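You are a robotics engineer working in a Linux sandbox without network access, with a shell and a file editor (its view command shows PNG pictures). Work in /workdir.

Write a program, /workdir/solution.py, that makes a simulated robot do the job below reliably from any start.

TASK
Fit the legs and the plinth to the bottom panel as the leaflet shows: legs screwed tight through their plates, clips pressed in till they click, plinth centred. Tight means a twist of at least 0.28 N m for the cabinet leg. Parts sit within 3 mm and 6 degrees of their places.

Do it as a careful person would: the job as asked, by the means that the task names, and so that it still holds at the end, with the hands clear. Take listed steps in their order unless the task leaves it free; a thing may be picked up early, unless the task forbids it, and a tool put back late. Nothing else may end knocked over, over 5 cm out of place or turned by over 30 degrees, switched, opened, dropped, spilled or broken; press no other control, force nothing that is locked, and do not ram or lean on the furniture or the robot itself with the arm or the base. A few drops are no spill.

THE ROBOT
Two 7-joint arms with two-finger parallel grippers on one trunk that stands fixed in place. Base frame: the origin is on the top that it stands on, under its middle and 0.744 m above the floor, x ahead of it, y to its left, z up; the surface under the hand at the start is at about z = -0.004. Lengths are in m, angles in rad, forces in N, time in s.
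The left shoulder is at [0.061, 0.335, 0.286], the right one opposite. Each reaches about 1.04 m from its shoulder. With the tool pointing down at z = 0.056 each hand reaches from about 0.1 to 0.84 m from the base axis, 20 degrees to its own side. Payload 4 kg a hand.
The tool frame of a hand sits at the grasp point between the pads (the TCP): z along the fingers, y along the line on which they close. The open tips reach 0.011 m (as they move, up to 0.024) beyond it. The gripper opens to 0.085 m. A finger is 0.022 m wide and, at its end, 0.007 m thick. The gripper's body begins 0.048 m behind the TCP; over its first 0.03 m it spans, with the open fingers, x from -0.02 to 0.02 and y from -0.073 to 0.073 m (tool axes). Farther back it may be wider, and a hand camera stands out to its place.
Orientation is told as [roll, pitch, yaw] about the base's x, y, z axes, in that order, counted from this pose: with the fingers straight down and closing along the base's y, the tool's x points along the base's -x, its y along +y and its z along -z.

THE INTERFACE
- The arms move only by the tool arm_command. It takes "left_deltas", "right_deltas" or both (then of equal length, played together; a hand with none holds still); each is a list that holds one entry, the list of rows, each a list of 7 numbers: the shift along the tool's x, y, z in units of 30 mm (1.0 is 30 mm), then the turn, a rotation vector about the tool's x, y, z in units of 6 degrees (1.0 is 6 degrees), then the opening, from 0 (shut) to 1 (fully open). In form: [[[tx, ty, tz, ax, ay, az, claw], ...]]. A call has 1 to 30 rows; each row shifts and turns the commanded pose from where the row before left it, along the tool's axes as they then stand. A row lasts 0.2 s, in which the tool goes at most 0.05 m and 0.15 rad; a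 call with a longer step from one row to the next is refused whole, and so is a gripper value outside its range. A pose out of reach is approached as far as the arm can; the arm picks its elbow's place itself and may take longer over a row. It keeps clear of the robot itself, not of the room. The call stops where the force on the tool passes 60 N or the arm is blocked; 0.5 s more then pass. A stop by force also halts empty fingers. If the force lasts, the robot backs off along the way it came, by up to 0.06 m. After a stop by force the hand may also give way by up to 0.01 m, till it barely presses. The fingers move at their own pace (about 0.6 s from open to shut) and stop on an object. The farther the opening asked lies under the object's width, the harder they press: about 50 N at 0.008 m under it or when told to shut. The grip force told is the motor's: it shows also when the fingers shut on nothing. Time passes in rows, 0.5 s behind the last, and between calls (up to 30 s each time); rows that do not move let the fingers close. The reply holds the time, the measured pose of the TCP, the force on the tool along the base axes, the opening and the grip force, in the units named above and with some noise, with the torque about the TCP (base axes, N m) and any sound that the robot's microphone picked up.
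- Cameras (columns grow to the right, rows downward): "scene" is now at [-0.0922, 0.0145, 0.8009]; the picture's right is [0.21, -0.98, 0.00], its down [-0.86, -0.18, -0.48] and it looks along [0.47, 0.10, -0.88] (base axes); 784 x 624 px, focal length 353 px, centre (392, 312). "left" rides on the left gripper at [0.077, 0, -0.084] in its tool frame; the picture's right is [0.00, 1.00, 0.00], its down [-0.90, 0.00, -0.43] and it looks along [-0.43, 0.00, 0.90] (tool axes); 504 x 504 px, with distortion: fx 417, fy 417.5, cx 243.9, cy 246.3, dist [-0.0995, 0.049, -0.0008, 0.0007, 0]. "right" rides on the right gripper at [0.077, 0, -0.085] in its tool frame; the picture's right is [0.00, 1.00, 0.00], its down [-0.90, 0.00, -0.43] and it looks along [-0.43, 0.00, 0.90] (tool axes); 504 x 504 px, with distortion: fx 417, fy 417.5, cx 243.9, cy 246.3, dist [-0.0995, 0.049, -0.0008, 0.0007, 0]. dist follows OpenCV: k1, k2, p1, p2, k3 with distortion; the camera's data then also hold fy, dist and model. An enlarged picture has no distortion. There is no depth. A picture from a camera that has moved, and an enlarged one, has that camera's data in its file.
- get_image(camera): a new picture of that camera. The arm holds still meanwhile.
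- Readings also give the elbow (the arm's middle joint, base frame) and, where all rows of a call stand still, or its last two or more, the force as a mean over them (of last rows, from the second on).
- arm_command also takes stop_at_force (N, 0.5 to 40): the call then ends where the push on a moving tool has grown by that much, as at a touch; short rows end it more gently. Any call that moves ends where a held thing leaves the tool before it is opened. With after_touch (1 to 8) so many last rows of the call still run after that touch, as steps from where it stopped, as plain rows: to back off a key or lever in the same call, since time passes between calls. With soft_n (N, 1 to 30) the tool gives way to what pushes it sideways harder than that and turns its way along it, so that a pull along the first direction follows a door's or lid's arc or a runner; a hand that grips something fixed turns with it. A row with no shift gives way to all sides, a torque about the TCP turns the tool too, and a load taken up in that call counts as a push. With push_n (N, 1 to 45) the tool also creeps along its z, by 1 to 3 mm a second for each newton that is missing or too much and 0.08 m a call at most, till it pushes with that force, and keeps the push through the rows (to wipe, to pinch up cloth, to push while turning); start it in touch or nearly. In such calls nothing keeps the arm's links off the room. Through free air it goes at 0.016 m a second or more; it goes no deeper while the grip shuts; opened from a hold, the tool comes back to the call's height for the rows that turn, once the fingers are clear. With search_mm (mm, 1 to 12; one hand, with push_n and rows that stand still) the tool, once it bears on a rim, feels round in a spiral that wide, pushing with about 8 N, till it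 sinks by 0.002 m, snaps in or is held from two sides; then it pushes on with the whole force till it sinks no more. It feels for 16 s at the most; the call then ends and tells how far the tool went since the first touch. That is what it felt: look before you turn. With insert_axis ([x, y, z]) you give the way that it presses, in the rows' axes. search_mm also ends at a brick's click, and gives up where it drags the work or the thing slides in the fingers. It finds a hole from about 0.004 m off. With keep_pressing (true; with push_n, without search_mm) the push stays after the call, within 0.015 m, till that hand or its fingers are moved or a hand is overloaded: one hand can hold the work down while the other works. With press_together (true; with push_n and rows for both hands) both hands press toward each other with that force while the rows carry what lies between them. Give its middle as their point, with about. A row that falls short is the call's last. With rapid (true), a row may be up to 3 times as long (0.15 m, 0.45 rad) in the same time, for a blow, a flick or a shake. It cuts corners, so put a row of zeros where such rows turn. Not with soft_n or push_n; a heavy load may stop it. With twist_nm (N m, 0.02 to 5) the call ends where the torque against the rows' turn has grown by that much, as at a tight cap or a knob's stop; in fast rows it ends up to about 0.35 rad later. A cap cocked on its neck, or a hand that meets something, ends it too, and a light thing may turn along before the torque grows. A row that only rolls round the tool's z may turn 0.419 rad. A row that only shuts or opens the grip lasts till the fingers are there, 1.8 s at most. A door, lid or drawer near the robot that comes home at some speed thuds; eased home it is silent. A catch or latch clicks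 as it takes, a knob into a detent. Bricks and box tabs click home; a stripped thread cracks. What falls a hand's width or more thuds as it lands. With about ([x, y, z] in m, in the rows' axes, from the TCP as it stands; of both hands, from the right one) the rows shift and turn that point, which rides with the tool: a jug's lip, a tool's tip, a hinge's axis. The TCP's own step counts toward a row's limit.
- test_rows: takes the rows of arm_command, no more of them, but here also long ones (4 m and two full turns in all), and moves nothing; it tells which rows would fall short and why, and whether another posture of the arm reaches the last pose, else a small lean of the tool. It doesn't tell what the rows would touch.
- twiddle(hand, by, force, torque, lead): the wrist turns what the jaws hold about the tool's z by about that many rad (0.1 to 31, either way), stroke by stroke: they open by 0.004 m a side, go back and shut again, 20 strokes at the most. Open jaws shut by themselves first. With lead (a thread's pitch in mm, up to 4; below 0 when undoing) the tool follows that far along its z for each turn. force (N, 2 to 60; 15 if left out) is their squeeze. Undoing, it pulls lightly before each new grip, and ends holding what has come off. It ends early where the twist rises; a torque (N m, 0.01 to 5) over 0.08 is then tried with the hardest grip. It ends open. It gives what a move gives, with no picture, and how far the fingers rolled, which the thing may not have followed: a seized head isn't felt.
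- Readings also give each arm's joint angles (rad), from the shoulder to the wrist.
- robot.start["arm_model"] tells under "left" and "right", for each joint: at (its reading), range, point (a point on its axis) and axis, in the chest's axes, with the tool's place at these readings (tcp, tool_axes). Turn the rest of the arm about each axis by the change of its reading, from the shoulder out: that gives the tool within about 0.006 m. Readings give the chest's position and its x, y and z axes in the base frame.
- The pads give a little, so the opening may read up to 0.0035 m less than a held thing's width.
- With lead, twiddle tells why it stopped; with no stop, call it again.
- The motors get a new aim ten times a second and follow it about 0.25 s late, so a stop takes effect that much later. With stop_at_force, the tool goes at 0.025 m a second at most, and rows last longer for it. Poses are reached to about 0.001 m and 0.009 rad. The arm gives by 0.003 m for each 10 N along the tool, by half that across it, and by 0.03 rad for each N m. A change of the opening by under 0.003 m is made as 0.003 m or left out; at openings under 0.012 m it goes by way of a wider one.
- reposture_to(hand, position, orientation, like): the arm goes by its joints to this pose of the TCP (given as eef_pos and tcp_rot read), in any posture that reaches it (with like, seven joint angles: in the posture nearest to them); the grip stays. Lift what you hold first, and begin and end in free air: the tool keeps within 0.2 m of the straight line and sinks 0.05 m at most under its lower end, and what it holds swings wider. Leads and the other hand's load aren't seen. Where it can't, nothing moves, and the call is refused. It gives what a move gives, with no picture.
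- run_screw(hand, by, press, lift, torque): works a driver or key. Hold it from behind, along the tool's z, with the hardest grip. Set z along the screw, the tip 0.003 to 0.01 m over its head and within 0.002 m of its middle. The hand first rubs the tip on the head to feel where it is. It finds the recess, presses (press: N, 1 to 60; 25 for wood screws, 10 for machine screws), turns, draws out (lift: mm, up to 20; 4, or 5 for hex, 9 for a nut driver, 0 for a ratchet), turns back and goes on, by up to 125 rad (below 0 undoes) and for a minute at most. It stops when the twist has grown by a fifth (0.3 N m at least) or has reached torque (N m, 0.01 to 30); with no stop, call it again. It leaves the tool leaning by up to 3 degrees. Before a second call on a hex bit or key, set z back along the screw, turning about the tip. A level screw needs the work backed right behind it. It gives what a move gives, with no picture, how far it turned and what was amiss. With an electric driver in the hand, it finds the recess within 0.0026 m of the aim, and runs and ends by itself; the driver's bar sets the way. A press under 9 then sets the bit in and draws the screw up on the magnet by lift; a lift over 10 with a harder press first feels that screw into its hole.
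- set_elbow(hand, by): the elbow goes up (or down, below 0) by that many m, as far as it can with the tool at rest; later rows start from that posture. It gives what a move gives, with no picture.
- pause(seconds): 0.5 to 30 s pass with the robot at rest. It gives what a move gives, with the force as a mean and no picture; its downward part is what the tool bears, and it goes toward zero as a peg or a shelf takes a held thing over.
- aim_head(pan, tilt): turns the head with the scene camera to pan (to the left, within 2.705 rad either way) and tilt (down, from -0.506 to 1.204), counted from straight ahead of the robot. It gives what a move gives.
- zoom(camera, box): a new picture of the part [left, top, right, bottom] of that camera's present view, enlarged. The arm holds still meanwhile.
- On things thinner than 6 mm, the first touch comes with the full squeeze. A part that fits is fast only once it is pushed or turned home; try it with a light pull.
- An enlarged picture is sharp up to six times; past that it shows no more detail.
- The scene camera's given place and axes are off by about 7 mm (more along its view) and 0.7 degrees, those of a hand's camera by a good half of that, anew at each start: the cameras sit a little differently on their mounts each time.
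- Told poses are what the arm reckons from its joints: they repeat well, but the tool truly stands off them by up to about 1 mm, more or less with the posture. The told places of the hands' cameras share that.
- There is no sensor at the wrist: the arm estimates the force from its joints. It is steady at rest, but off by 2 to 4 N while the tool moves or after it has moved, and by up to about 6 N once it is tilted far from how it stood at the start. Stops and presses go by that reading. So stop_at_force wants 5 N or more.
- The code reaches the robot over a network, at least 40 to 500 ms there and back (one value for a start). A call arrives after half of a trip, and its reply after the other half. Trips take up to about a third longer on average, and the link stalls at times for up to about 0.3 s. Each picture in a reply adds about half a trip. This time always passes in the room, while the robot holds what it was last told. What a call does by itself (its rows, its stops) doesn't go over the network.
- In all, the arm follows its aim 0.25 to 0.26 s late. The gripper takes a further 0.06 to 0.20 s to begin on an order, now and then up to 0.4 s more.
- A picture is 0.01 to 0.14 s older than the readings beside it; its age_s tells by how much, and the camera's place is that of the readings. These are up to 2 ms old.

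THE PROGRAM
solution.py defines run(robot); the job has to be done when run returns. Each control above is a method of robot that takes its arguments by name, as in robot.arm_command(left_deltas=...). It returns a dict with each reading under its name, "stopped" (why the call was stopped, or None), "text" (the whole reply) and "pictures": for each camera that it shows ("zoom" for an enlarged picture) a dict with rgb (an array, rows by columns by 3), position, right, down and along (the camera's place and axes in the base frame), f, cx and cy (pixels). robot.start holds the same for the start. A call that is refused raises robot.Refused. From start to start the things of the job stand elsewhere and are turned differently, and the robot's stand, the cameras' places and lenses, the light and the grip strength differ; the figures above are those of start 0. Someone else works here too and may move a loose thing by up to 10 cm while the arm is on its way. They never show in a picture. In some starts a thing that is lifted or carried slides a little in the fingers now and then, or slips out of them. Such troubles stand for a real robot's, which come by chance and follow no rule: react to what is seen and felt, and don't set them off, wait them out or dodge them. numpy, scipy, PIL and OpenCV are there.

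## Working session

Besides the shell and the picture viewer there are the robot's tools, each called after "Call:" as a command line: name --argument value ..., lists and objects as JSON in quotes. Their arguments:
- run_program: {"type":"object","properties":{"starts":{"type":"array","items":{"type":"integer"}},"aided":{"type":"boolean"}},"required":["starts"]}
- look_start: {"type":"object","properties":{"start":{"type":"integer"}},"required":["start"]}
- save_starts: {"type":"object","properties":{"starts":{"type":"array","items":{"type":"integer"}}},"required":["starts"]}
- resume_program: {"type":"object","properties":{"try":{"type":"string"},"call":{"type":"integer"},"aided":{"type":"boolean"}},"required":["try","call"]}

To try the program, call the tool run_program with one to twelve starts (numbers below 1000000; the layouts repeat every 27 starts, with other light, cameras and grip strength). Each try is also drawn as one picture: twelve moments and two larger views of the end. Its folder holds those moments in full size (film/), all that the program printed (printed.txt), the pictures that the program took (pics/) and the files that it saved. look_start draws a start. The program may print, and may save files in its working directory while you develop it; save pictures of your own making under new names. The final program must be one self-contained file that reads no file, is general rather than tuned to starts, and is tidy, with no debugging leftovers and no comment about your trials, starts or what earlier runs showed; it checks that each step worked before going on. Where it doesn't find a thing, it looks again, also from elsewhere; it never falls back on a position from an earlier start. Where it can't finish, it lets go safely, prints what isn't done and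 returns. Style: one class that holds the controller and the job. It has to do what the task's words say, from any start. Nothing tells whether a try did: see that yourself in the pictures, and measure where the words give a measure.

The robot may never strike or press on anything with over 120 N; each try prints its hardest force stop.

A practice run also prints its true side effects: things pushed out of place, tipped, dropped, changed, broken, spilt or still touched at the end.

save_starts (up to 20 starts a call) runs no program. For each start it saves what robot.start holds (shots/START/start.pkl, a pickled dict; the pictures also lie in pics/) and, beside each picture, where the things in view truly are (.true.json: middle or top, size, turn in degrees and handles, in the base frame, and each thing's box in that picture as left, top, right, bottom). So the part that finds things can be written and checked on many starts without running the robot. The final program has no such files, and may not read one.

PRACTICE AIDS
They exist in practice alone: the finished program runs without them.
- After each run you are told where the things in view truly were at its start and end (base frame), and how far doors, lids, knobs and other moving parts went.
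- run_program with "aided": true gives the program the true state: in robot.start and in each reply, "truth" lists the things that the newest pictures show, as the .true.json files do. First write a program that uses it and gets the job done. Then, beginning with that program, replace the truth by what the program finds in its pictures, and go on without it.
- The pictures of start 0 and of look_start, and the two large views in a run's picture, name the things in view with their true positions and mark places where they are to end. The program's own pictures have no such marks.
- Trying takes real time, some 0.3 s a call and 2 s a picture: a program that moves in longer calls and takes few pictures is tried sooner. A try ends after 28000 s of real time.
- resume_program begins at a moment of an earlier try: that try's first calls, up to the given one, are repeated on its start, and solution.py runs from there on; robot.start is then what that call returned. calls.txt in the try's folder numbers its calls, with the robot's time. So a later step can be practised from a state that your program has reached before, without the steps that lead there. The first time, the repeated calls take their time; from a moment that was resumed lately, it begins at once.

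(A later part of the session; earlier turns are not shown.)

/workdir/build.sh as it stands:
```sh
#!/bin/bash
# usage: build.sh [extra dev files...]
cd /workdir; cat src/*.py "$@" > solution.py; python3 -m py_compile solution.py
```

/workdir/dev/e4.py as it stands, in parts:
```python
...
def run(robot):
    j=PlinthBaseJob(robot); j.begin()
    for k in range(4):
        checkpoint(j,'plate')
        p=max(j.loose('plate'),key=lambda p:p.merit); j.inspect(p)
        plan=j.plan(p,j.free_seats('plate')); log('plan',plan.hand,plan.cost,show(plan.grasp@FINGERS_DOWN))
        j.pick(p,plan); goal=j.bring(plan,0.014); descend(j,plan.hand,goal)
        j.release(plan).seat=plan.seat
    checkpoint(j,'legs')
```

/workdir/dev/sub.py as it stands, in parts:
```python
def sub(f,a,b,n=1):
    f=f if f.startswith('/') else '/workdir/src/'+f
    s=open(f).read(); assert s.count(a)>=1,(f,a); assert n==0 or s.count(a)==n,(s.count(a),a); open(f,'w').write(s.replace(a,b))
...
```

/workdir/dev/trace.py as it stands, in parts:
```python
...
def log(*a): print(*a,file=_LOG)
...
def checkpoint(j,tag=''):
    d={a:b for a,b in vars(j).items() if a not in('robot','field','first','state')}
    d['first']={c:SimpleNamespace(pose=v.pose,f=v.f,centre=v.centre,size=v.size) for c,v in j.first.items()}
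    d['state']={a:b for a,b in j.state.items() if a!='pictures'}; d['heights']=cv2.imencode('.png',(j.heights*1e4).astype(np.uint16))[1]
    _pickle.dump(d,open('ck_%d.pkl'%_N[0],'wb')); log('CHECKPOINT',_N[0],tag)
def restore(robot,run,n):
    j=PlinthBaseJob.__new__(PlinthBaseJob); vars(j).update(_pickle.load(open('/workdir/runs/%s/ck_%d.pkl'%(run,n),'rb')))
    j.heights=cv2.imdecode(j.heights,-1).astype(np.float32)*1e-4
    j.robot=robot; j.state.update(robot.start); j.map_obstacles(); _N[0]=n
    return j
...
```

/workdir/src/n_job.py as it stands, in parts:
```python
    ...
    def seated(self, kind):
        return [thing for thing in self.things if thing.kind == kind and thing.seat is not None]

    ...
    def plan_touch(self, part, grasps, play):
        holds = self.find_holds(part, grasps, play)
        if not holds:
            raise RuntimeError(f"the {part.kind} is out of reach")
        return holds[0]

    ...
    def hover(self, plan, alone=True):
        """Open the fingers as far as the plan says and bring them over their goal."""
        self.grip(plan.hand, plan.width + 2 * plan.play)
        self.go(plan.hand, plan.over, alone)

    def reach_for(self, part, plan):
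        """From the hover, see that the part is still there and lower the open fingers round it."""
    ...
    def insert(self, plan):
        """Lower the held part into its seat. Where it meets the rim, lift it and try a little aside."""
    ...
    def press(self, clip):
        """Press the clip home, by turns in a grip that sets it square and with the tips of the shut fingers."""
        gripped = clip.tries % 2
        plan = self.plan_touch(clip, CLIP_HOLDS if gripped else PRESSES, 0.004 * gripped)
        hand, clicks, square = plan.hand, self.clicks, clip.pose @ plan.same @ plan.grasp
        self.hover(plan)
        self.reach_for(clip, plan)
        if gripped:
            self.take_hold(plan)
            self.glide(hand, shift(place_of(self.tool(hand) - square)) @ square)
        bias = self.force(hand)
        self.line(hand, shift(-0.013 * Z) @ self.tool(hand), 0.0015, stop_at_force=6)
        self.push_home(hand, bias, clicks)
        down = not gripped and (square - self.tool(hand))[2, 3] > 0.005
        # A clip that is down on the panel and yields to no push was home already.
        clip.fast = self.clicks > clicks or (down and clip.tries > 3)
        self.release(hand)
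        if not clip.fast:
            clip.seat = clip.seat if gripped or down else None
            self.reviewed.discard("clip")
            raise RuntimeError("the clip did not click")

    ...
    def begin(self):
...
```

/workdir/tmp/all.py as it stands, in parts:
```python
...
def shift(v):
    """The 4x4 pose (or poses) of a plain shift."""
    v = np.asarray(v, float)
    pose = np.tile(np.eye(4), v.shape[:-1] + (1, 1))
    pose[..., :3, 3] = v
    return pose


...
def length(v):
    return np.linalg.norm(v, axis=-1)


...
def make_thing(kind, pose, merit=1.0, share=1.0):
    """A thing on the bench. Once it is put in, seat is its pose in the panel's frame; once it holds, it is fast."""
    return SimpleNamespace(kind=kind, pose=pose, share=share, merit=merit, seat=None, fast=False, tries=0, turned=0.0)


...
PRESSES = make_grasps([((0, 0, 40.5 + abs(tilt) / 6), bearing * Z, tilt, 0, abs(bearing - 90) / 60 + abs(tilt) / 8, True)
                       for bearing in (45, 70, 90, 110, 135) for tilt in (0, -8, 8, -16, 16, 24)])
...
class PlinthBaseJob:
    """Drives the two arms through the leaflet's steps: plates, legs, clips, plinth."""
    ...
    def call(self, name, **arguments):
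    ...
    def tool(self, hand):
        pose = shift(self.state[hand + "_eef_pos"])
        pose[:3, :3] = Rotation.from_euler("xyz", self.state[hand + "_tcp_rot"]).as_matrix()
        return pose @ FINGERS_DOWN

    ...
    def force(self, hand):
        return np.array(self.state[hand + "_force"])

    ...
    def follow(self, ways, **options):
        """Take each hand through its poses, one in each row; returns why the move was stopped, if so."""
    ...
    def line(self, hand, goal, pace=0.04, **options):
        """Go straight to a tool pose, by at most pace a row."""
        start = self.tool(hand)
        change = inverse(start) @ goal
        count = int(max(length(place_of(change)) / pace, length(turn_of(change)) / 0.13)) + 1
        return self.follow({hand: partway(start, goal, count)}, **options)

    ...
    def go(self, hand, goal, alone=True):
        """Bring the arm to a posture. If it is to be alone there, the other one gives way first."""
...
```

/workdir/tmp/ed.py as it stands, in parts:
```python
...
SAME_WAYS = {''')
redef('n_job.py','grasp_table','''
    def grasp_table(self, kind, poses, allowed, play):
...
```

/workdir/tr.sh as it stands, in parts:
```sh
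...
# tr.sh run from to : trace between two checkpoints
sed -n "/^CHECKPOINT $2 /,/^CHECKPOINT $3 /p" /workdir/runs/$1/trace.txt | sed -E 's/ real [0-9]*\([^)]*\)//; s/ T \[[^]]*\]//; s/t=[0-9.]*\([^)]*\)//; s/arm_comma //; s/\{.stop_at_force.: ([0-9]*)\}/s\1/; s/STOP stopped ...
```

```bash
cd /workdir && grep -l "push_n" runs/*/trace.txt | head; grep -h "push_n" runs/*/trace.txt | sed -E 's/ real [0-9]*\([^)]*\)//; s/ T \[[^]]*\]//' | cut -c1-260 | head -20; ls runs | head -60 | tr '\n' ' '
```

```text
runs/015_start2/trace.txt
runs/016_start2/trace.txt
runs/019_start2/trace.txt
   #200 t=341.7(+1.6) arm_comma l p [0.2472, -0.0413, 0.106] F [-5.0, 5.1, 25.4] w 0.042 43.9 {'push_n': 25}  
   #201 t=342.7(+1.0) arm_comma l p [0.2471, -0.0414, 0.1059] F [-5.3, 4.5, 25.3] w 0.042 43.8 {'push_n': 25}  
   #202 t=343.7(+1.0) arm_comma l p [0.2472, -0.0415, 0.1058] F [-5.2, 4.0, 22.6] w 0.042 43.8 {'push_n': 25}  
   #203 t=344.8(+1.1) arm_comma l p [0.247, -0.0417, 0.1055] F [-5.8, 4.9, 24.5] w 0.042 43.9 {'push_n': 25}  
   #205 t=345.9(+1.1) arm_comma l p [0.2471, -0.0418, 0.1054] F [-6.1, 5.0, 24.4] w 0.042 43.2 {'push_n': 25}  
   #206 t=346.9(+1.0) arm_comma l p [0.2471, -0.0418, 0.1052] F [-6.2, 5.6, 24.6] w 0.042 43.3 {'push_n': 25}  
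   #207 t=347.9(+1.0) arm_comma l p [0.2471, -0.0419, 0.105] F [-6.3, 5.6, 24.3] w 0.042 43.5 {'push_n': 25}  
   #209 t=349.0(+1.1) arm_comma l p [0.2472, -0.0419, 0.1051] F [-6.3, 6.1, 24.6] w 0.042 43.3 {'push_n': 25}  
   #210 t=350.0(+1.0) arm_comma l p [0.2472, -0.042, 0.1048] F [-6.4, 6.7, 26.9] w 0.042 43.7 {'push_n': 25}  
   #211 t=351.0(+1.0) arm_comma l p [0.2472, -0.0421, 0.1047] F [-4.8, 4.8, 24.3] w 0.042 43.4 {'push_n': 25}  
   #213 t=352.1(+1.1) arm_comma l p [0.2472, -0.0421, 0.1046] F [-4.3, 4.9, 23.9] w 0.042 43.8 {'push_n': 25}  
   #214 t=353.1(+1.0) arm_comma l p [0.247, -0.0423, 0.1041] F [-4.0, 4.7, 24.0] w 0.042 43.3 {'push_n': 25}  
   #215 t=354.2(+1.1) arm_comma l p [0.247, -0.0423, 0.1039] F [-3.8, 4.9, 26.0] w 0.042 42.7 {'push_n': 25}  
   #217 t=356.1(+1.9) arm_comma l p [0.2469, -0.0424, 0.1028] F [-3.9, 3.2, 22.8] w 0.042 43.2 {'push_n': 25}  
   #218 t=358.1(+2.0) arm_comma l p [0.2466, -0.0425, 0.1025] F [-4.3, 3.7, 25.1] w 0.042 42.4 {'push_n': 25}  
   #219 t=359.9(+1.8) arm_comma l p [0.2465, -0.0426, 0.1024] F [-3.8, 3.3, 24.3] w 0.042 41.9 {'push_n': 25}  
   #221 t=361.8(+1.9) arm_comma l p [0.2463, -0.0428, 0.102] F [-5.2, 4.6, 24.7] w 0.042 42.6 {'push_n': 25}  
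   #222 t=363.6(+1.8) arm_comma l p [0.2463, -0.0429, 0.1015] F [-5.3, 4.1, 24.8] w 0.0416 42.4 {'push_n': 25}  
   #223 t=365.4(+1.8) arm_comma l p [0.2461, -0.0429, 0.1013] F [-5.7, 2.8, 22.4] w 0.0416 42.3 {'push_n': 25}  
   #225 t=367.3(+1.9) arm_comma l p [0.2459, -0.0429, 0.1011] F [-4.8, 2.0, 23.1] w 0.0416 42.5 {'push_n': 25}  
003_start2 005_start2 006_start2 007_start2 008_start0 008_start2 009_start0 009_start2 010_start0 010_start10 010_start19 010_start21 011_start0 011_start12 011_start15 011_start16 011_start18 011_start20 011_start22 011_start23 011_start24 011_start4 011_start5 011_start9 012_start14 012_start2 012_start23 013_start2 013_start23 014_start2 015_start2 016_start2 017_start2 018_start2 019_start2 020_start12 020_start2 020_start23 020_start9 021_start2 022_start9 023_start0 023_start1 023_start11 023_start13 023_start17 023_start25 023_start26 023_start3 023_start4 023_start6 023_start7 023_start8 024_start2 025_start31 025_start32 025_start37 025_start38 025_start40 025_start41 
```

```bash
cd /workdir && cat > dev/e50.py <<'EOF'
def run(robot):
    j=restore(robot,'038_start86',960)
    clip=[c for c in j.seated('clip') if not c.fast][0]
    plan=j.plan_touch(clip,PRESSES,0)
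    hand=plan.hand
    j.hover(plan); j.reach_for(clip,plan)
    top=j.tool(hand)
    def touch():
        j.line(hand,top,0.01); j.line(hand,top,0.01); j.line(hand,top,0.01)
        j.line(hand, shift(-0.013 * Z) @ j.tool(hand), 0.0015, stop_at_force=6)
    def down(): return [float(v) for v in -j.tool(hand)[2,:3]]
    def attempt(tag,f):
        log('=====',tag)
        try: touch(); f()
        except RuntimeError as e: log('ERR',e)
    def still(n,**k):
        s=j.follow({hand:[j.tool(hand)]*n},**k); log(j.state['text'][:0], s); return s
    def A():
        still(30,push_n=45,insert_axis=down()); log(j.state['text'][-600:]); j.call('pause',seconds=0.5); log(j.force(hand))
    attempt('A push_n 45',A)
    def A2():
        still(30,push_n=45); j.call('pause',seconds=0.5); log(j.force(hand))
    attempt('A2 push_n 45 no axis',A2)
    def C():
        still(20,push_n=45,keep_pressing=True); j.call('pause',seconds=0.5); log(j.force(hand))
        for _ in range(3):
            if j.follow({hand: shift([-0.001*Z,-0.002*Z]) @ j.tool(hand)}): break
    attempt('C keep',C)
    def D():
        for _ in range(14):
            if j.follow({hand: shift([-0.00175*Z,-0.0035*Z]) @ j.tool(hand)}) or j.force(hand)[2]>50: break
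    attempt('D straight',D)
    def E():
        j.follow({hand: shift(np.outer(np.arange(1,17),-0.003*Z)) @ j.tool(hand)})
    attempt('E one call',E)
    def F():
        j.follow({hand: shift(np.outer(np.arange(1,5),-0.003*Z)) @ j.tool(hand)})
        j.follow({hand: shift(np.outer(np.arange(1,17),-0.003*Z)) @ j.tool(hand)},stop_at_force=35)
    attempt('F stop',F)
    def G():
        j.follow({hand: shift(np.outer(np.arange(1,4),-0.003*Z)) @ j.tool(hand)})
        still(30,push_n=45)
    attempt('G preload then push',G)
    j.line(hand,top,0.01)
EOF
./build.sh dev/trace.py dev/e50.py
```

```text
(no output)
```

Call:
resume_program --try "038_start86" --call 960 --aided true

```text
start 86: the program crashed; ended at 1982 s after 4 calls; force stops 0; side effects: none; picture: runs/040_start86/film.png
truly, at the start (base frame, m): bottom panel middle [0.228, 0.318, -0.001], turned -105.0 degrees; leg plate middle [0.596, 0.681, 0.005], turned -42.0 degrees; leg plate middle [0.551, 0.252, 0.005], turned -116.0 degrees; leg plate middle [0.574, 0.37, 0.005], turned 27.0 degrees; leg plate middle [0.618, 0.517, 0.005], turned -54.0 degrees; plinth board middle [0.398, 0.239, 0.035], turned -101.0 degrees; cabinet leg middle [0.306, -0.185, 0.007], turned -16.0 degrees; cabinet leg middle [0.037, 0.109, 0.007], turned 161.0 degrees; cabinet leg middle [0.394, 0.013, 0.007], turned -94.0 degrees; cabinet leg middle [0.168, -0.152, 0.007], turned -164.0 degrees; plinth clip middle [0.456, 0.7, 0.0], turned 58.0 degrees; plinth clip middle [0.283, 0.615, 0.0], turned 106.0 degrees; leaflet middle [0.549, -0.035, 0.123], turned -104.0 degrees; leg holder middle [0.246, -0.01, 0.011], turned -104.0 degrees; plate holder middle [0.407, 0.568, -0.002], turned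 -104.0 degrees; plinth rest middle [0.398, 0.239, 0.004], turned -101.0 degrees
truly, at the end (base frame, m): bottom panel middle [0.281, 0.337, -0.001], turned -123.0 degrees; leg plate middle [0.173, 0.263, 0.013], turned -123.0 degrees; leg plate middle [0.389, 0.413, 0.013], turned 57.0 degrees; leg plate middle [0.256, 0.208, 0.012], turned -123.0 degrees; leg plate middle [0.305, 0.467, 0.013], turned 57.0 degrees; plinth board middle [0.425, 0.229, 0.035], turned -120.0 degrees; cabinet leg middle [0.453, 0.385, 0.011], turned 62.0 degrees; cabinet leg middle [0.262, 0.216, 0.042], turned 142.0 degrees; cabinet leg middle [0.178, 0.27, 0.046], turned 176.0 degrees; cabinet leg middle [0.322, 0.414, 0.029], turned 34.0 degrees; plinth clip middle [0.451, 0.041, 0.0], turned -103.0 degrees; plinth clip middle [0.26, 0.277, 0.016], turned -79.0 degrees; plinth rest middle [0.425, 0.229, 0.004], turned -119.0 degrees; plate holder middle [0.42, 0.586, -0.002], turned -110.0 degrees; leg holder middle [0.246, -0.01, 0.011], turned -104.0 degrees
Traceback (most recent call last):
  File "solution.py", line 2432, in run
    j.hover(plan); j.reach_for(clip,plan)
                   ~~~~~~~~~~~^^^^^^^^^^^
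  File "solution.py", line 1964, in reach_for
    raise RuntimeError(f"the {part.kind} has been moved")
RuntimeError: the clip has been moved
```

```bash
cd /workdir && python3 - <<'EOF'
s=open('dev/e50.py').read()
s=s.replace("""    j=restore(robot,'038_start86',960)
    clip=[c for c in j.seated('clip') if not c.fast][0]
""","""    j=PlinthBaseJob(robot); j.begin()
    pose=j.panel.pose.copy(); pose[:2,3]=(0.195,0.376)
    clip=make_thing('clip',pose)
""").replace("j.hover(plan); j.reach_for(clip,plan)","""j.hover(plan); checkpoint(j,'hover')
    j.line(hand,shift(-0.022*Z)@clip.pose@plan.same@plan.grasp,0.005,stop_at_force=8)""")
open('dev/e50.py','w').write(s)
EOF
./build.sh dev/trace.py dev/e50.py
```

```text
(no output)
```

Call:
run_program --starts '[86]' --aided true

```text
start 86: the program ran to its end; ended at 274 s after 140 calls; force stops 0; side effects: pl panel is still touched; picture: runs/041_start86/film.png
truly, at the start (base frame, m): bottom panel middle [0.228, 0.318, -0.001], turned -105.0 degrees; leg plate middle [0.596, 0.681, 0.005], turned -42.0 degrees; leg plate middle [0.551, 0.252, 0.005], turned -116.0 degrees; leg plate middle [0.574, 0.37, 0.005], turned 27.0 degrees; leg plate middle [0.618, 0.517, 0.005], turned -54.0 degrees; plinth board middle [0.398, 0.239, 0.035], turned -101.0 degrees; cabinet leg middle [0.306, -0.185, 0.007], turned -16.0 degrees; cabinet leg middle [0.037, 0.109, 0.007], turned 161.0 degrees; cabinet leg middle [0.394, 0.013, 0.007], turned -94.0 degrees; cabinet leg middle [0.168, -0.152, 0.007], turned -164.0 degrees; plinth clip middle [0.456, 0.7, 0.0], turned 58.0 degrees; plinth clip middle [0.283, 0.615, 0.0], turned 106.0 degrees; leaflet middle [0.549, -0.035, 0.123], turned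 -104.0 degrees; leg holder middle [0.246, -0.01, 0.011], turned -104.0 degrees; plate holder middle [0.407, 0.568, -0.002], turned -104.0 degrees; plinth rest middle [0.398, 0.239, 0.004], turned -101.0 degrees
truly, at the end (base frame, m): bottom panel middle [0.23, 0.355, -0.001], turned -106.0 degrees; leg plate middle [0.596, 0.681, 0.005], turned -42.0 degrees; leg plate middle [0.551, 0.252, 0.005], turned -116.0 degrees; leg plate middle [0.574, 0.37, 0.005], turned 27.0 degrees; leg plate middle [0.618, 0.517, 0.005], turned -54.0 degrees; plinth board middle [0.398, 0.239, 0.035], turned -101.0 degrees; cabinet leg middle [0.306, -0.185, 0.007], turned -16.0 degrees; cabinet leg middle [0.037, 0.109, 0.007], turned 161.0 degrees; cabinet leg middle [0.168, -0.152, 0.007], turned -164.0 degrees; plinth clip middle [0.456, 0.7, 0.0], turned 58.0 degrees; plinth clip middle [0.283, 0.615, 0.0], turned 106.0 degrees; plinth rest middle [0.398, 0.239, 0.004], turned -101.0 degrees; plate holder middle [0.409, 0.574, -0.002], turned -106.0 degrees; leg holder middle [0.246, -0.01, 0.011], turned -104.0 degrees
```

```bash
cd /workdir && sed -n '/^CHECKPOINT .* hover/,$p' runs/041_start86/trace.txt | sed -E 's/ real [0-9]*\([^)]*\)//; s/ T \[[^]]*\]//; s/arm_comma //; s/; the comm.*//; s/^ *//; s/, / /g' | cut -c1-250
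```

```text
CHECKPOINT 87 hover
#88 t=174.8(+4.8) r p [0.1971 0.3738 0.0422] F [-0.5 0.0 1.5] w 0.0 44.8 {'stop_at_force': 8}  
===== A push_n 45
#89 t=175.9(+1.1) r p [0.197 0.374 0.0429] F [-0.5 -0.1 1.6] w 0.0 44.6   
#90 t=177.0(+1.1) r p [0.1974 0.3733 0.0419] F [-0.8 0.1 1.6] w 0.0 44.4   
#91 t=178.1(+1.1) r p [0.1971 0.3735 0.0421] F [-0.8 0.1 1.6] w 0.0 44.8   
#92 t=180.7(+2.6) r p [0.1975 0.3738 0.032] F [-0.7 -0.4 4.1] w 0.0 45.0 {'stop_at_force': 6}  
#93 t=187.6(+6.9) r p [0.199 0.3816 0.0317] F [-1.9 -8.3 45.2] w 0.0 44.7 {'push_n': 45 'insert_axis': [0.1395431146442365 -0.0029706435326679326 0.9902115402439962]}  
None
.23]
left_elbow: [0.0211 0.2811 0.702]
right_eef_pos: [0.199 0.3816 0.0317]
right_tcp_rot: [-0.021 -0.143 2.534]
right_force: [-1.9 -8.3 45.2]
right_mean force: [-1.81 -7.55 40.75]
right_wrist_torque: [-0.65 -0.27 -0.08]
right_opening: 0.0
right_grasp_force: 44.7
right_joint angles: [1.316 1.248 -0.021 0.585 -0.113 1.241 -1.899]
right_elbow: [0.166 0.055 0.419]
right joints allow a turn about the tool's z of: [1.222 -3.665]
chest position: [-0.0002 -0.0003 0.2858]
chest axes: [[1.0 0.0 0.0003] [0.0 1.0 0.0005] [-0.0003 -0.0005 1.0]]
head pan tilt: [0.899 1.148]
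[-1.9 -8.2 45.3]
===== A2 push_n 45 no axis
#95 t=190.2(+1.2) r p [0.1983 0.3776 0.032] F [1.5 6.8 29.0] w 0.0 44.6   
#96 t=191.5(+1.3) r p [0.1961 0.3704 0.0317] F [1.2 4.3 18.4] w 0.0 44.8   
#97 t=192.8(+1.3) r p [0.1963 0.3704 0.0317] F [0.8 3.9 8.4] w 0.0 45.0   
#98 t=194.6(+1.8) r p [0.1963 0.3701 0.0317] F [0.0 0.0 1.0] w 0.0 44.5 {'stop_at_force': 6} STOP stopped in row 4 (right hand): the force on the tool changed by as much as was asked
#99 t=201.4(+6.8) r p [0.1958 0.3804 0.0318] F [0.7 -11.3 44.9] w 0.0 44.8 {'push_n': 45}  
None
[  0.6 -11.3  45. ]
===== C keep
#101 t=204.1(+1.3) r p [0.1952 0.3782 0.0318] F [-0.2 4.8 29.8] w 0.0 44.8   
#102 t=205.3(+1.2) r p [0.1948 0.3706 0.0319] F [-1.2 4.3 18.3] w 0.0 44.8   
#103 t=206.6(+1.3) r p [0.1954 0.3696 0.0318] F [-1.7 2.3 9.7] w 0.0 44.4   
#104 t=208.4(+1.8) r p [0.1954 0.3694 0.0318] F [0.3 0.1 1.9] w 0.0 45.0 {'stop_at_force': 6} STOP stopped in row 4 (right hand): the force on the tool changed by as much as was asked
#105 t=213.2(+4.8) r p [0.1947 0.3795 0.0315] F [0.5 -11.4 45.4] w 0.0 44.9 {'push_n': 45 'keep_pressing': True}  
None
[  0.5 -11.3  45.4]
#107 t=216.4(+1.8) r p [0.1946 0.3792 0.0315] F [-0.2 -0.7 2.3] w 0.0 44.6  STOP stopped in row 2 (right hand): the arm was blocked (hand on something outside)
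===== D straight
#108 t=217.7(+1.3) r p [0.1975 0.374 0.0428] F [0.2 -0.2 0.5] w 0.0 44.5   
#109 t=218.7(+1.0) r p [0.1968 0.3737 0.0411] F [0.1 -0.3 1.1] w 0.0 44.6   
#110 t=219.8(+1.1) r p [0.1967 0.3739 0.0425] F [0.1 -0.2 1.7] w 0.0 45.0   
#111 t=222.5(+2.7) r p [0.1975 0.3745 0.0318] F [0.6 -0.1 4.8] w 0.0 45.5 {'stop_at_force': 6}  
#112 t=223.8(+1.3) r p [0.1976 0.3748 0.0318] F [0.2 -0.7 7.8] w 0.0 44.9   
#113 t=225.1(+1.3) r p [0.1976 0.3748 0.0318] F [-0.3 -3.3 12.9] w 0.0 44.0   
#114 t=226.3(+1.2) r p [0.1976 0.3749 0.0318] F [-0.8 -5.6 17.0] w 0.0 44.6   
#115 t=227.6(+1.3) r p [0.198 0.3766 0.0317] F [-1.7 -5.8 21.2] w 0.0 44.9   
#116 t=228.9(+1.3) r p [0.198 0.3765 0.0317] F [-1.9 -5.8 24.0] w 0.0 44.1   
#117 t=230.2(+1.3) r p [0.1982 0.3771 0.0317] F [-2.2 -7.0 28.9] w 0.0 45.2   
#118 t=231.4(+1.2) r p [0.1986 0.3786 0.0317] F [-2.0 -5.1 31.7] w 0.0 45.1   
#119 t=232.7(+1.3) r p [0.1986 0.3786 0.0317] F [-2.5 -7.7 35.6] w 0.0 44.6   
#120 t=234.0(+1.3) r p [0.1988 0.3796 0.0319] F [-2.5 -8.5 40.4] w 0.0 44.9   
#121 t=235.2(+1.2) r p [0.1987 0.3802 0.0318] F [-2.4 -9.3 43.9] w 0.0 45.2   
#122 t=237.0(+1.8) r p [0.1991 0.3811 0.0318] F [-1.2 0.1 3.3] w 0.0 44.5  STOP stopped in row 2 (right hand): the arm was blocked (hand on something outside)
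===== E one call
#123 t=238.3(+1.3) r p [0.1967 0.3743 0.0416] F [-1.8 1.0 1.7] w 0.0 44.9   
#124 t=239.4(+1.1) r p [0.1978 0.3735 0.0427] F [-1.8 0.8 1.6] w 0.0 45.0   
#125 t=240.4(+1.0) r p [0.1972 0.3741 0.0422] F [-1.2 0.6 1.7] w 0.0 44.6   
#126 t=243.1(+2.7) r p [0.1973 0.3739 0.0318] F [-1.1 -0.3 5.5] w 0.0 44.7 {'stop_at_force': 6}  
#127 t=247.7(+4.6) r p [0.1986 0.3849 0.0319] F [-0.8 1.0 1.5] w 0.0 45.1  STOP stopped in row 16 (right hand): the arm was blocked (hand on something outside)
===== F stop
#128 t=249.0(+1.3) r p [0.1978 0.3741 0.0423] F [-1.0 0.5 1.2] w 0.0 44.5   
#129 t=250.1(+1.1) r p [0.1976 0.3745 0.0409] F [-0.8 0.3 0.6] w 0.0 44.3   
#130 t=251.1(+1.0) r p [0.1964 0.3738 0.0425] F [-1.1 0.4 1.7] w 0.0 44.4   
#131 t=253.8(+2.7) r p [0.1963 0.374 0.0316] F [-0.2 -0.2 3.6] w 0.0 45.2 {'stop_at_force': 6}  
#132 t=255.5(+1.7) r p [0.1965 0.3752 0.0318] F [-1.6 -5.2 18.4] w 0.0 45.9   
#133 t=258.4(+2.9) r p [0.1975 0.3798 0.032] F [-0.2 -1.0 4.1] w 0.0 44.9 {'stop_at_force': 35} STOP stopped in row 10 (right hand): the force on the tool changed by as much as was asked
===== G preload then push
#134 t=259.6(+1.2) r p [0.1974 0.3747 0.042] F [0.2 -0.4 1.4] w 0.0 44.5   
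#135 t=260.7(+1.1) r p [0.197 0.3739 0.0419] F [0.5 -1.1 0.9] w 0.0 44.6   
#136 t=261.8(+1.1) r p [0.1973 0.374 0.0421] F [0.4 -0.9 0.6] w 0.0 44.6   
#137 t=264.5(+2.7) r p [0.1977 0.3735 0.0318] F [0.9 0.0 4.0] w 0.0 44.8 {'stop_at_force': 6}  
#138 t=265.9(+1.4) r p [0.1978 0.3742 0.0319] F [0.2 -4.7 15.4] w 0.0 44.5   
#139 t=272.8(+6.9) r p [0.1978 0.3811 0.0317] F [1.5 -11.3 44.4] w 0.0 45.0 {'push_n': 45}  
None
#140 t=274.1(+1.3) r p [0.1972 0.379 0.0315] F [3.0 5.6 26.9] w 0.0 45.0   
```

```bash
cd /workdir && cat dev/sub.py; grep -n "def make_thing" -A6 src/*.py; python3 - <<'EOF'
import sys; sys.path.insert(0,'dev')
from sub import *
sub('n_job.py','''        for _ in range(14):
            force = self.force(hand) - bias
            if self.clicks > clicks or force[2] > full:
                return
            step = 0.0003 * force * [1, 1, 0] - min(0.0035, 0.0004 * (full + 3 - force[2])) * Z
            if self.follow({hand: shift([step / 2, step]) @ self.tool(hand)}):
                return
''','''        for steps_left in reversed(range(8)):
            force = self.force(hand) - bias
            if self.clicks > clicks or force[2] > full:
                return
            step = 0.0003 * force * [1, 1, 0] - min(0.0035, 0.0004 * (full + 3 - force[2])) * Z
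            if not steps_left:
                # A stretched arm gives so far that it would count as blocked in a pause: it does the rest in one go.
                self.line(hand, shift(12 * step) @ self.tool(hand), length(step),
                          stop_at_force=float(np.clip(full - force[2], 5, 40)))
            elif self.follow({hand: shift([step / 2, step]) @ self.tool(hand)}):
                return
''')
sub('n_job.py','''        # A clip that is down on the panel and yields to no push was home already.
        clip.fast = self.clicks > clicks or (down and clip.tries > 3)
''','''        # A clip that is down on the panel and yields to none of three full pushes was home already.
        clip.pushes += down
        clip.fast = self.clicks > clicks or clip.pushes >= 3
''')
EOF
```

```text
def sub(f,a,b,n=1):
    f=f if f.startswith('/') else '/workdir/src/'+f
    s=open(f).read(); assert s.count(a)>=1,(f,a); assert n==0 or s.count(a)==n,(s.count(a),a); open(f,'w').write(s.replace(a,b))
def redef(f,name,new):
    "replace a whole def (top-level or method) by new text"
    import re
    f=f if f.startswith('/') else '/workdir/src/'+f
    L=open(f).read().split('\n')
    i=[k for k,l in enumerate(L) if re.match(r'\s*def '+name+r'\(',l)]; assert len(i)==1,(name,i); i=i[0]
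    ind=len(L[i])-len(L[i].lstrip()); j=i+1
    while j<len(L) and (not L[j].strip() or len(L[j])-len(L[j].lstrip())>ind): j+=1
    while not L[j-1].strip(): j-=1
    new=new.strip('\n')
    if not new:
        while j<len(L) and not L[j].strip(): j+=1
    open(f,'w').write('\n'.join(L[:i]+(new.split('\n') if new else [])+L[j:]))
src/f_find.py:24:def make_thing(kind, pose, merit=1.0, share=1.0):
src/f_find.py-25-    """A thing on the bench. Once it is put in, seat is its pose in the panel's frame; once it holds, it is fast."""
src/f_find.py-26-    return SimpleNamespace(kind=kind, pose=pose, share=share, merit=merit, seat=None, fast=False, tries=0, turned=0.0)
src/f_find.py-27-
src/f_find.py-28-
src/f_find.py-29-def slack_in(frame, shifts, turns):
src/f_find.py-30-    """The slack for fitting a pose, from how far it may shift and turn along the axes that it is given in."""
```

```bash
cd /workdir && python3 - <<'EOF'
import sys; sys.path.insert(0,'dev')
from sub import *
sub('f_find.py','''    return SimpleNamespace(kind=kind, pose=pose, share=share, merit=merit, seat=None, fast=False, tries=0, turned=0.0)''','''    return SimpleNamespace(kind=kind, pose=pose, share=share, merit=merit, seat=None, fast=False,
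                           tries=0, turned=0.0, pushes=0)''')
EOF
./build.sh dev/trace.py dev/full.py; cp -r src tmp/src_042; cat ee.sh ev.sh; df -h /workdir | tail -1; du -sh runs
```

```text
#!/bin/bash
# mishaps of runs, with repeats folded
for r in "$@"; do echo "== $r"; ./ev.sh $r | grep '!!' | awk '{n=$1; k=$2; s=$0; sub(/.*!! /,"",s); s=k": "substr(s,1,50); if(!(s in c)) o[++m]=s; c[s]++; if(c[s]<=6) at[s]=at[s]" "n} END{for(i=1;i<=m;i++) print c[o[i]]"x",o[i],"@"at[o[i]]}'; done
#!/bin/bash
# one line per step of a run
grep -h "^CHECKPOINT\|^pick plan\|^deliver\|^FAIL advance\|^FAIL recover\|^> set_down\|^> hand_over\|^> insert\|^> tighten\|^> press\|^> centre\|^> search\|^> review\|^> inspect\|^seen\|^off\|^twist\|^EVAL\|^> nudge\|^> shift" $(ls -d /workdir/runs/$1 | head -1)/trace.txt | sed -E "s/^> inspect \('([a-z]*)', array\(\[ *([-0-9.]*) *, *([-0-9.]*).*/@\2,\3/; s/^seen [a-z]* p=\([^)]*\) r=\([^)]*\) ([0-9.]*) ([-0-9.]*).*/\1\/\2/; s/^pick plan (.)[a-z]* ([0-9.]*) of ([0-9.]*).*/pick \1 \2\/\3/; s/^deliver ([0-9inf]*)[.0-9]* ([0-9inf]*)[.0-9]* ([0-9None]*).*/[\1 \2 \3]/; s/^off p=\(([^)]*)\).*/(\1)/; s/^twist ([0-9.]* [a-z]* [0-9.]*).*/\1/; s/^> ([a-z_]*).*/\1/; s/^FAIL [a-z]* /!! /; s/^CHECKPOINT ([0-9]*) (.*)/#\1 \2/" | cut -c1-60 | paste -sd' ' | sed 's/ #/\n/g'
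/dev/vda        252G  8.4G   73G  11% /
6.7G	runs
```

Call:
run_program --starts '[86,101,83,102,95,88]' --aided true

```text
start 86: the program ran to its end; ended at 1908 s after 935 calls; force stops 0; side effects: none; picture: runs/042_start86/film.png
truly, at the start (base frame, m): bottom panel middle [0.228, 0.318, -0.001], turned -105.0 degrees; leg plate middle [0.596, 0.681, 0.005], turned -42.0 degrees; leg plate middle [0.551, 0.252, 0.005], turned -116.0 degrees; leg plate middle [0.574, 0.37, 0.005], turned 27.0 degrees; leg plate middle [0.618, 0.517, 0.005], turned -54.0 degrees; plinth board middle [0.398, 0.239, 0.035], turned -101.0 degrees; cabinet leg middle [0.306, -0.185, 0.007], turned -16.0 degrees; cabinet leg middle [0.037, 0.109, 0.007], turned 161.0 degrees; cabinet leg middle [0.394, 0.013, 0.007], turned -94.0 degrees; cabinet leg middle [0.168, -0.152, 0.007], turned -164.0 degrees; plinth clip middle [0.456, 0.7, 0.0], turned 58.0 degrees; plinth clip middle [0.283, 0.615, 0.0], turned 106.0 degrees; leaflet middle [0.549, -0.035, 0.123], turned -104.0 degrees; leg holder middle [0.246, -0.01, 0.011], turned -104.0 degrees; plate holder middle [0.407, 0.568, -0.002], turned -104.0 degrees; plinth rest middle [0.398, 0.239, 0.004], turned -101.0 degrees
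truly, at the end (base frame, m): bottom panel middle [0.272, 0.31, -0.001], turned -100.0 degrees; leg plate middle [0.202, 0.198, 0.012], turned -99.0 degrees; leg plate middle [0.342, 0.421, 0.012], turned 81.0 degrees; leg plate middle [0.301, 0.182, 0.012], turned -101.0 degrees; leg plate middle [0.243, 0.438, 0.012], turned 80.0 degrees; plinth board middle [0.185, 0.324, 0.049], turned -100.0 degrees; cabinet leg middle [0.34, 0.412, 0.042], turned -73.0 degrees; cabinet leg middle [0.303, 0.191, 0.042], turned 160.0 degrees; cabinet leg middle [0.204, 0.207, 0.042], turned -131.0 degrees; cabinet leg middle [0.241, 0.428, 0.042], turned -26.0 degrees; plinth clip middle [0.193, 0.373, 0.015], turned 80.0 degrees; plinth clip middle [0.177, 0.275, 0.015], turned 80.0 degrees; plinth rest middle [0.398, 0.239, 0.004], turned -101.0 degrees; plate holder middle [0.407, 0.568, -0.002], turned -104.0 degrees; leg holder middle [0.246, -0.01, 0.011], turned -104.0 degrees; leaflet middle [0.549, -0.035, 0.123], turned -104.0 degrees
All parts are fitted.
EVAL  plate xy1.1 z1 leg xy1.6 z1 clip xy1.8 z0 plinth xy1.3 z0

start 101: the program ran to its end; ended at 1612 s after 922 calls; force stops 0; side effects: none; picture: runs/042_start101/film.png
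truly, at the start (base frame, m): bottom panel middle [0.237, 0.57, -0.002], turned 39.0 degrees; leg plate middle [0.272, 1.059, 0.004], turned 17.0 degrees; leg plate middle [0.592, 0.84, 0.004], turned 65.0 degrees; leg plate middle [0.177, 0.805, 0.004], turned -13.0 degrees; leg plate middle [0.368, 0.845, 0.01], turned -93.0 degrees; plinth board middle [0.503, 0.617, 0.034], turned -91.0 degrees; cabinet leg middle [0.39, 0.082, 0.007], turned -135.0 degrees; cabinet leg middle [0.463, 0.375, 0.007], turned -164.0 degrees; cabinet leg middle [0.443, 0.274, 0.007], turned 154.0 degrees; cabinet leg middle [0.18, 0.243, 0.007], turned -127.0 degrees; plinth clip middle [0.126, 0.943, 0.0], turned 123.0 degrees; plinth clip middle [0.371, 1.015, 0.0], turned 137.0 degrees; leaflet middle [0.62, 0.293, 0.123], turned -93.0 degrees; plinth rest middle [0.503, 0.617, 0.003], turned -91.0 degrees; bush plate middle [0.3, -0.043, -0.004], turned -93.0 degrees; jig fence middle [0.382, -0.103, -0.003], turned -93.0 degrees
truly, at the end (base frame, m): bottom panel middle [0.237, 0.575, -0.002], turned 36.0 degrees; leg plate middle [0.169, 0.462, 0.012], turned -143.0 degrees; leg plate middle [0.109, 0.543, 0.012], turned -143.0 degrees; leg plate middle [0.305, 0.687, 0.012], turned 37.0 degrees; leg plate middle [0.364, 0.607, 0.012], turned 37.0 degrees; plinth board middle [0.29, 0.504, 0.048], turned -143.0 degrees; cabinet leg middle [0.117, 0.548, 0.042], turned -130.0 degrees; cabinet leg middle [0.297, 0.681, 0.042], turned -69.0 degrees; cabinet leg middle [0.357, 0.601, 0.042], turned -160.0 degrees; cabinet leg middle [0.176, 0.468, 0.042], turned -111.0 degrees; plinth clip middle [0.329, 0.533, 0.015], turned -144.0 degrees; plinth clip middle [0.249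, 0.474, 0.015], turned -144.0 degrees; leaflet middle [0.514, -0.391, 0.123], turned -93.0 degrees; plinth rest middle [0.503, 0.617, 0.003], turned -91.0 degrees; plate holder middle [0.37, 0.879, -0.003], turned -93.0 degrees; leg holder middle [0.32, 0.281, 0.01], turned -93.0 degrees
All parts are fitted.
EVAL  plate xy1.5 z0 leg xy1.6 z0 clip xy0.8 z1 plinth xy1.3 z0

start 83: the program ran to its end; ended at 1762 s after 922 calls; force stops 0; side effects: none; picture: runs/042_start83/film.png
truly, at the start (base frame, m): bottom panel middle [0.259, -0.166, 0.008], turned 71.0 degrees; leg plate middle [0.21, 0.286, 0.014], turned 20.0 degrees; leg plate middle [0.396, 0.139, 0.02], turned -81.0 degrees; leg plate middle [0.139, 0.06, 0.014], turned 176.0 degrees; leg plate middle [0.565, -0.025, 0.014], turned -1.0 degrees; plinth board middle [0.49, -0.116, 0.044], turned -75.0 degrees; cabinet leg middle [0.537, -0.326, 0.016], turned 16.0 degrees; cabinet leg middle [0.185, -0.426, 0.016], turned 130.0 degrees; cabinet leg middle [0.292, -0.537, 0.016], turned 58.0 degrees; cabinet leg middle [0.486, -0.515, 0.016], turned -28.0 degrees; plinth clip middle [0.508, 0.267, 0.009], turned -69.0 degrees; plinth clip middle [0.502, 0.104, 0.009], turned -32.0 degrees; leg holder middle [0.396, -0.433, 0.02], turned -81.0 degrees; plinth rest middle [0.49, -0.116, 0.013], turned -75.0 degrees; leaflet middle [0.686, -0.357, 0.132], turned -81.0 degrees; bush plate middle [0.448, -0.754, 0.006], turned -81.0 degrees
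truly, at the end (base frame, m): bottom panel middle [0.262, -0.161, 0.008], turned 70.0 degrees; leg plate middle [0.173, -0.258, 0.021], turned -110.0 degrees; leg plate middle [0.256, -0.03, 0.021], turned 69.0 degrees; leg plate middle [0.267, -0.292, 0.021], turned -108.0 degrees; leg plate middle [0.35, -0.064, 0.021], turned 70.0 degrees; plinth board middle [0.345, -0.191, 0.058], turned -110.0 degrees; cabinet leg middle [0.253, -0.039, 0.051], turned -33.0 degrees; cabinet leg middle [0.271, -0.283, 0.051], turned -87.0 degrees; cabinet leg middle [0.347, -0.073, 0.051], turned -46.0 degrees; cabinet leg middle [0.177, -0.249, 0.051], turned 20.0 degrees; plinth clip middle [0.328, -0.238, 0.024], turned -110.0 degrees; plinth clip middle [0.362, -0.144, 0.024], turned -109.0 degrees; plinth rest middle [0.49, -0.116, 0.013], turned -75.0 degrees; plate holder middle [0.316, 0.159, 0.007], turned -79.0 degrees; leg holder middle [0.396, -0.433, 0.02], turned -81.0 degrees
All parts are fitted.
EVAL  plate xy0.6 z1 leg xy0.5 z1 clip xy0.4 z0 plinth xy0.3 z0

start 102: the program ran to its end; ended at 1536 s after 923 calls; force stops 0; side effects: none; picture: runs/042_start102/film.png
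truly, at the start (base frame, m): bottom panel middle [0.36, 0.556, 0.004], turned -96.0 degrees; leg plate middle [0.233, 0.887, 0.01], turned 2.0 degrees; leg plate middle [0.591, 0.55, 0.01], turned -70.0 degrees; leg plate middle [0.148, 0.742, 0.01], turned -111.0 degrees; leg plate middle [0.312, 0.982, 0.01], turned 12.0 degrees; plinth board middle [0.514, 0.58, 0.04], turned -96.0 degrees; cabinet leg middle [0.231, 0.267, 0.012], turned -14.0 degrees; cabinet leg middle [0.467, 0.24, 0.012], turned 1.0 degrees; cabinet leg middle [0.496, 0.37, 0.012], turned 54.0 degrees; cabinet leg middle [0.164, 0.138, 0.012], turned 157.0 degrees; plinth clip middle [0.424, 1.044, 0.005], turned -129.0 degrees; plinth rest middle [0.514, 0.58, 0.009], turned -96.0 degrees; leg holder middle [0.328, 0.258, 0.071], turned -96.0 degrees; leaflet middle [0.629, 0.256, 0.128], turned -96.0 degrees; bush plate middle [0.294, -0.065, 0.002], turned -96.0 degrees; jig fence middle [0.373, -0.129, 0.003], turned -96.0 degrees
truly, at the end (base frame, m): bottom panel middle [0.357, 0.561, 0.004], turned -102.0 degrees; leg plate middle [0.334, 0.69, 0.017], turned 77.0 degrees; leg plate middle [0.281, 0.452, 0.017], turned -103.0 degrees; leg plate middle [0.432, 0.668, 0.017], turned 78.0 degrees; leg plate middle [0.38, 0.431, 0.017], turned -102.0 degrees; plinth board middle [0.271, 0.581, 0.054], turned -102.0 degrees; cabinet leg middle [0.43, 0.659, 0.047], turned 74.0 degrees; cabinet leg middle [0.284, 0.462, 0.047], turned -149.0 degrees; cabinet leg middle [0.381, 0.44, 0.047], turned -96.0 degrees; cabinet leg middle [0.332, 0.681, 0.047], turned 41.0 degrees; plinth clip middle [0.26, 0.531, 0.02], turned 78.0 degrees; plinth clip middle [0.281, 0.628, 0.02],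 turned 78.0 degrees; plinth rest middle [0.513, 0.58, 0.009], turned -96.0 degrees; leg holder middle [0.328, 0.258, 0.071], turned -96.0 degrees; plate holder middle [0.407, 0.853, 0.003], turned -96.0 degrees
All parts are fitted.
EVAL  plate xy1.9 z1 leg xy1.9 z1 clip xy0.8 z0 plinth xy1.7 z0

start 95: the program ran to its end; ended at 1583 s after 876 calls; force stops 0; side effects: none; picture: runs/042_start95/film.png
truly, at the start (base frame, m): bottom panel middle [0.35, 0.353, 0.0], turned -47.0 degrees; leg plate middle [0.739, 0.625, 0.006], turned 25.0 degrees; leg plate middle [0.584, 0.695, 0.006], turned 43.0 degrees; leg plate middle [0.68, 0.508, 0.012], turned -135.0 degrees; leg plate middle [0.639, 0.124, 0.006], turned 170.0 degrees; plinth board middle [0.551, 0.19, 0.036], turned -135.0 degrees; cabinet leg middle [0.372, 0.094, 0.009], turned -35.0 degrees; cabinet leg middle [0.146, 0.173, 0.009], turned -101.0 degrees; cabinet leg middle [0.208, 0.29, 0.009], turned 74.0 degrees; cabinet leg middle [0.342, 0.034, 0.009], turned 129.0 degrees; plinth clip middle [0.827, 0.515, 0.002], turned 11.0 degrees; plinth clip middle [0.592, 0.319, 0.002], turned -45.0 degrees; leaflet middle [0.437, -0.126, 0.125], turned -136.0 degrees; leg holder middle [0.204, 0.057, 0.012], turned -135.0 degrees; plinth rest middle [0.551, 0.19, 0.005], turned -135.0 degrees; plate holder middle [0.64, 0.469, -0.001], turned -135.0 degrees
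truly, at the end (base frame, m): bottom panel middle [0.359, 0.358, 0.0], turned -52.0 degrees; leg plate middle [0.245, 0.423, 0.014], turned 127.0 degrees; leg plate middle [0.394, 0.231, 0.014], turned -51.0 degrees; leg plate middle [0.473, 0.293, 0.014], turned -53.0 degrees; leg plate middle [0.324, 0.485, 0.014], turned 128.0 degrees; plinth board middle [0.289, 0.305, 0.051], turned -52.0 degrees; cabinet leg middle [0.251, 0.416, 0.044], turned -86.0 degrees; cabinet leg middle [0.33, 0.477, 0.044], turned -96.0 degrees; cabinet leg middle [0.388, 0.239, 0.044], turned 174.0 degrees; cabinet leg middle [0.467, 0.3, 0.044], turned 82.0 degrees; plinth clip middle [0.259, 0.343, 0.017], turned 127.0 degrees; plinth clip middle [0.32, 0.264, 0.017], turned 128.0 degrees; plinth rest middle [0.551, 0.191, 0.005], turned -135.0 degrees; plate holder middle [0.639, 0.468, -0.001], turned -135.0 degrees; leg holder middle [0.204, 0.057, 0.012], turned -135.0 degrees
All parts are fitted.
EVAL  plate xy0.6 z0 leg xy0.6 z0 clip xy0.6 z1 plinth xy1.3 z1

start 88: the program ran to its end; ended at 1477 s after 876 calls; force stops 0; side effects: none; picture: runs/042_start88/film.png
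truly, at the start (base frame, m): bottom panel middle [0.372, 0.222, -0.001], turned 81.0 degrees; leg plate middle [0.221, 0.514, 0.005], turned -85.0 degrees; leg plate middle [0.704, 0.362, 0.005], turned -93.0 degrees; leg plate middle [0.422, 0.554, 0.011], turned -97.0 degrees; leg plate middle [0.208, 0.194, 0.005], turned 105.0 degrees; plinth board middle [0.535, 0.214, 0.035], turned -98.0 degrees; cabinet leg middle [0.466, -0.018, 0.008], turned 102.0 degrees; cabinet leg middle [0.449, -0.142, 0.008], turned -145.0 degrees; cabinet leg middle [0.119, -0.129, 0.008], turned -170.0 degrees; cabinet leg middle [0.124, 0.047, 0.008], turned 87.0 degrees; plinth clip middle [0.669, 0.523, 0.001], turned -100.0 degrees; plinth clip middle [0.352, 0.696, 0.001], turned -24.0 degrees; leg holder middle [0.324, -0.094, 0.011], turned -97.0 degrees; plate holder middle [0.415, 0.499, -0.002], turned -97.0 degrees; plinth rest middle [0.535, 0.214, 0.004], turned -98.0 degrees; leaflet middle [0.628, -0.106, 0.124], turned -97.0 degrees
truly, at the end (base frame, m): bottom panel middle [0.377, 0.225, -0.001], turned 76.0 degrees; leg plate middle [0.299, 0.12, 0.013], turned -104.0 degrees; leg plate middle [0.455, 0.331, 0.013], turned 76.0 degrees; leg plate middle [0.397, 0.095, 0.013], turned -104.0 degrees; leg plate middle [0.358, 0.356, 0.013], turned 76.0 degrees; plinth board middle [0.463, 0.204, 0.049], turned -104.0 degrees; cabinet leg middle [0.453, 0.322, 0.043], turned 123.0 degrees; cabinet leg middle [0.302, 0.129, 0.043], turned -167.0 degrees; cabinet leg middle [0.399, 0.105, 0.043], turned -136.0 degrees; cabinet leg middle [0.356, 0.346, 0.043], turned -106.0 degrees; plinth clip middle [0.475, 0.253, 0.016], turned -104.0 degrees; plinth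 clip middle [0.451, 0.156, 0.016], turned 76.0 degrees; plinth rest middle [0.535, 0.214, 0.004], turned -98.0 degrees; plate holder middle [0.415, 0.499, -0.002], turned -97.0 degrees; leg holder middle [0.324, -0.094, 0.011], turned -97.0 degrees; leaflet middle [0.628, -0.106, 0.124], turned -97.0 degrees
All parts are fitted.
EVAL  plate xy1.0 z0 leg xy1.0 z0 clip xy1.1 z1 plinth xy0.7 z0
```

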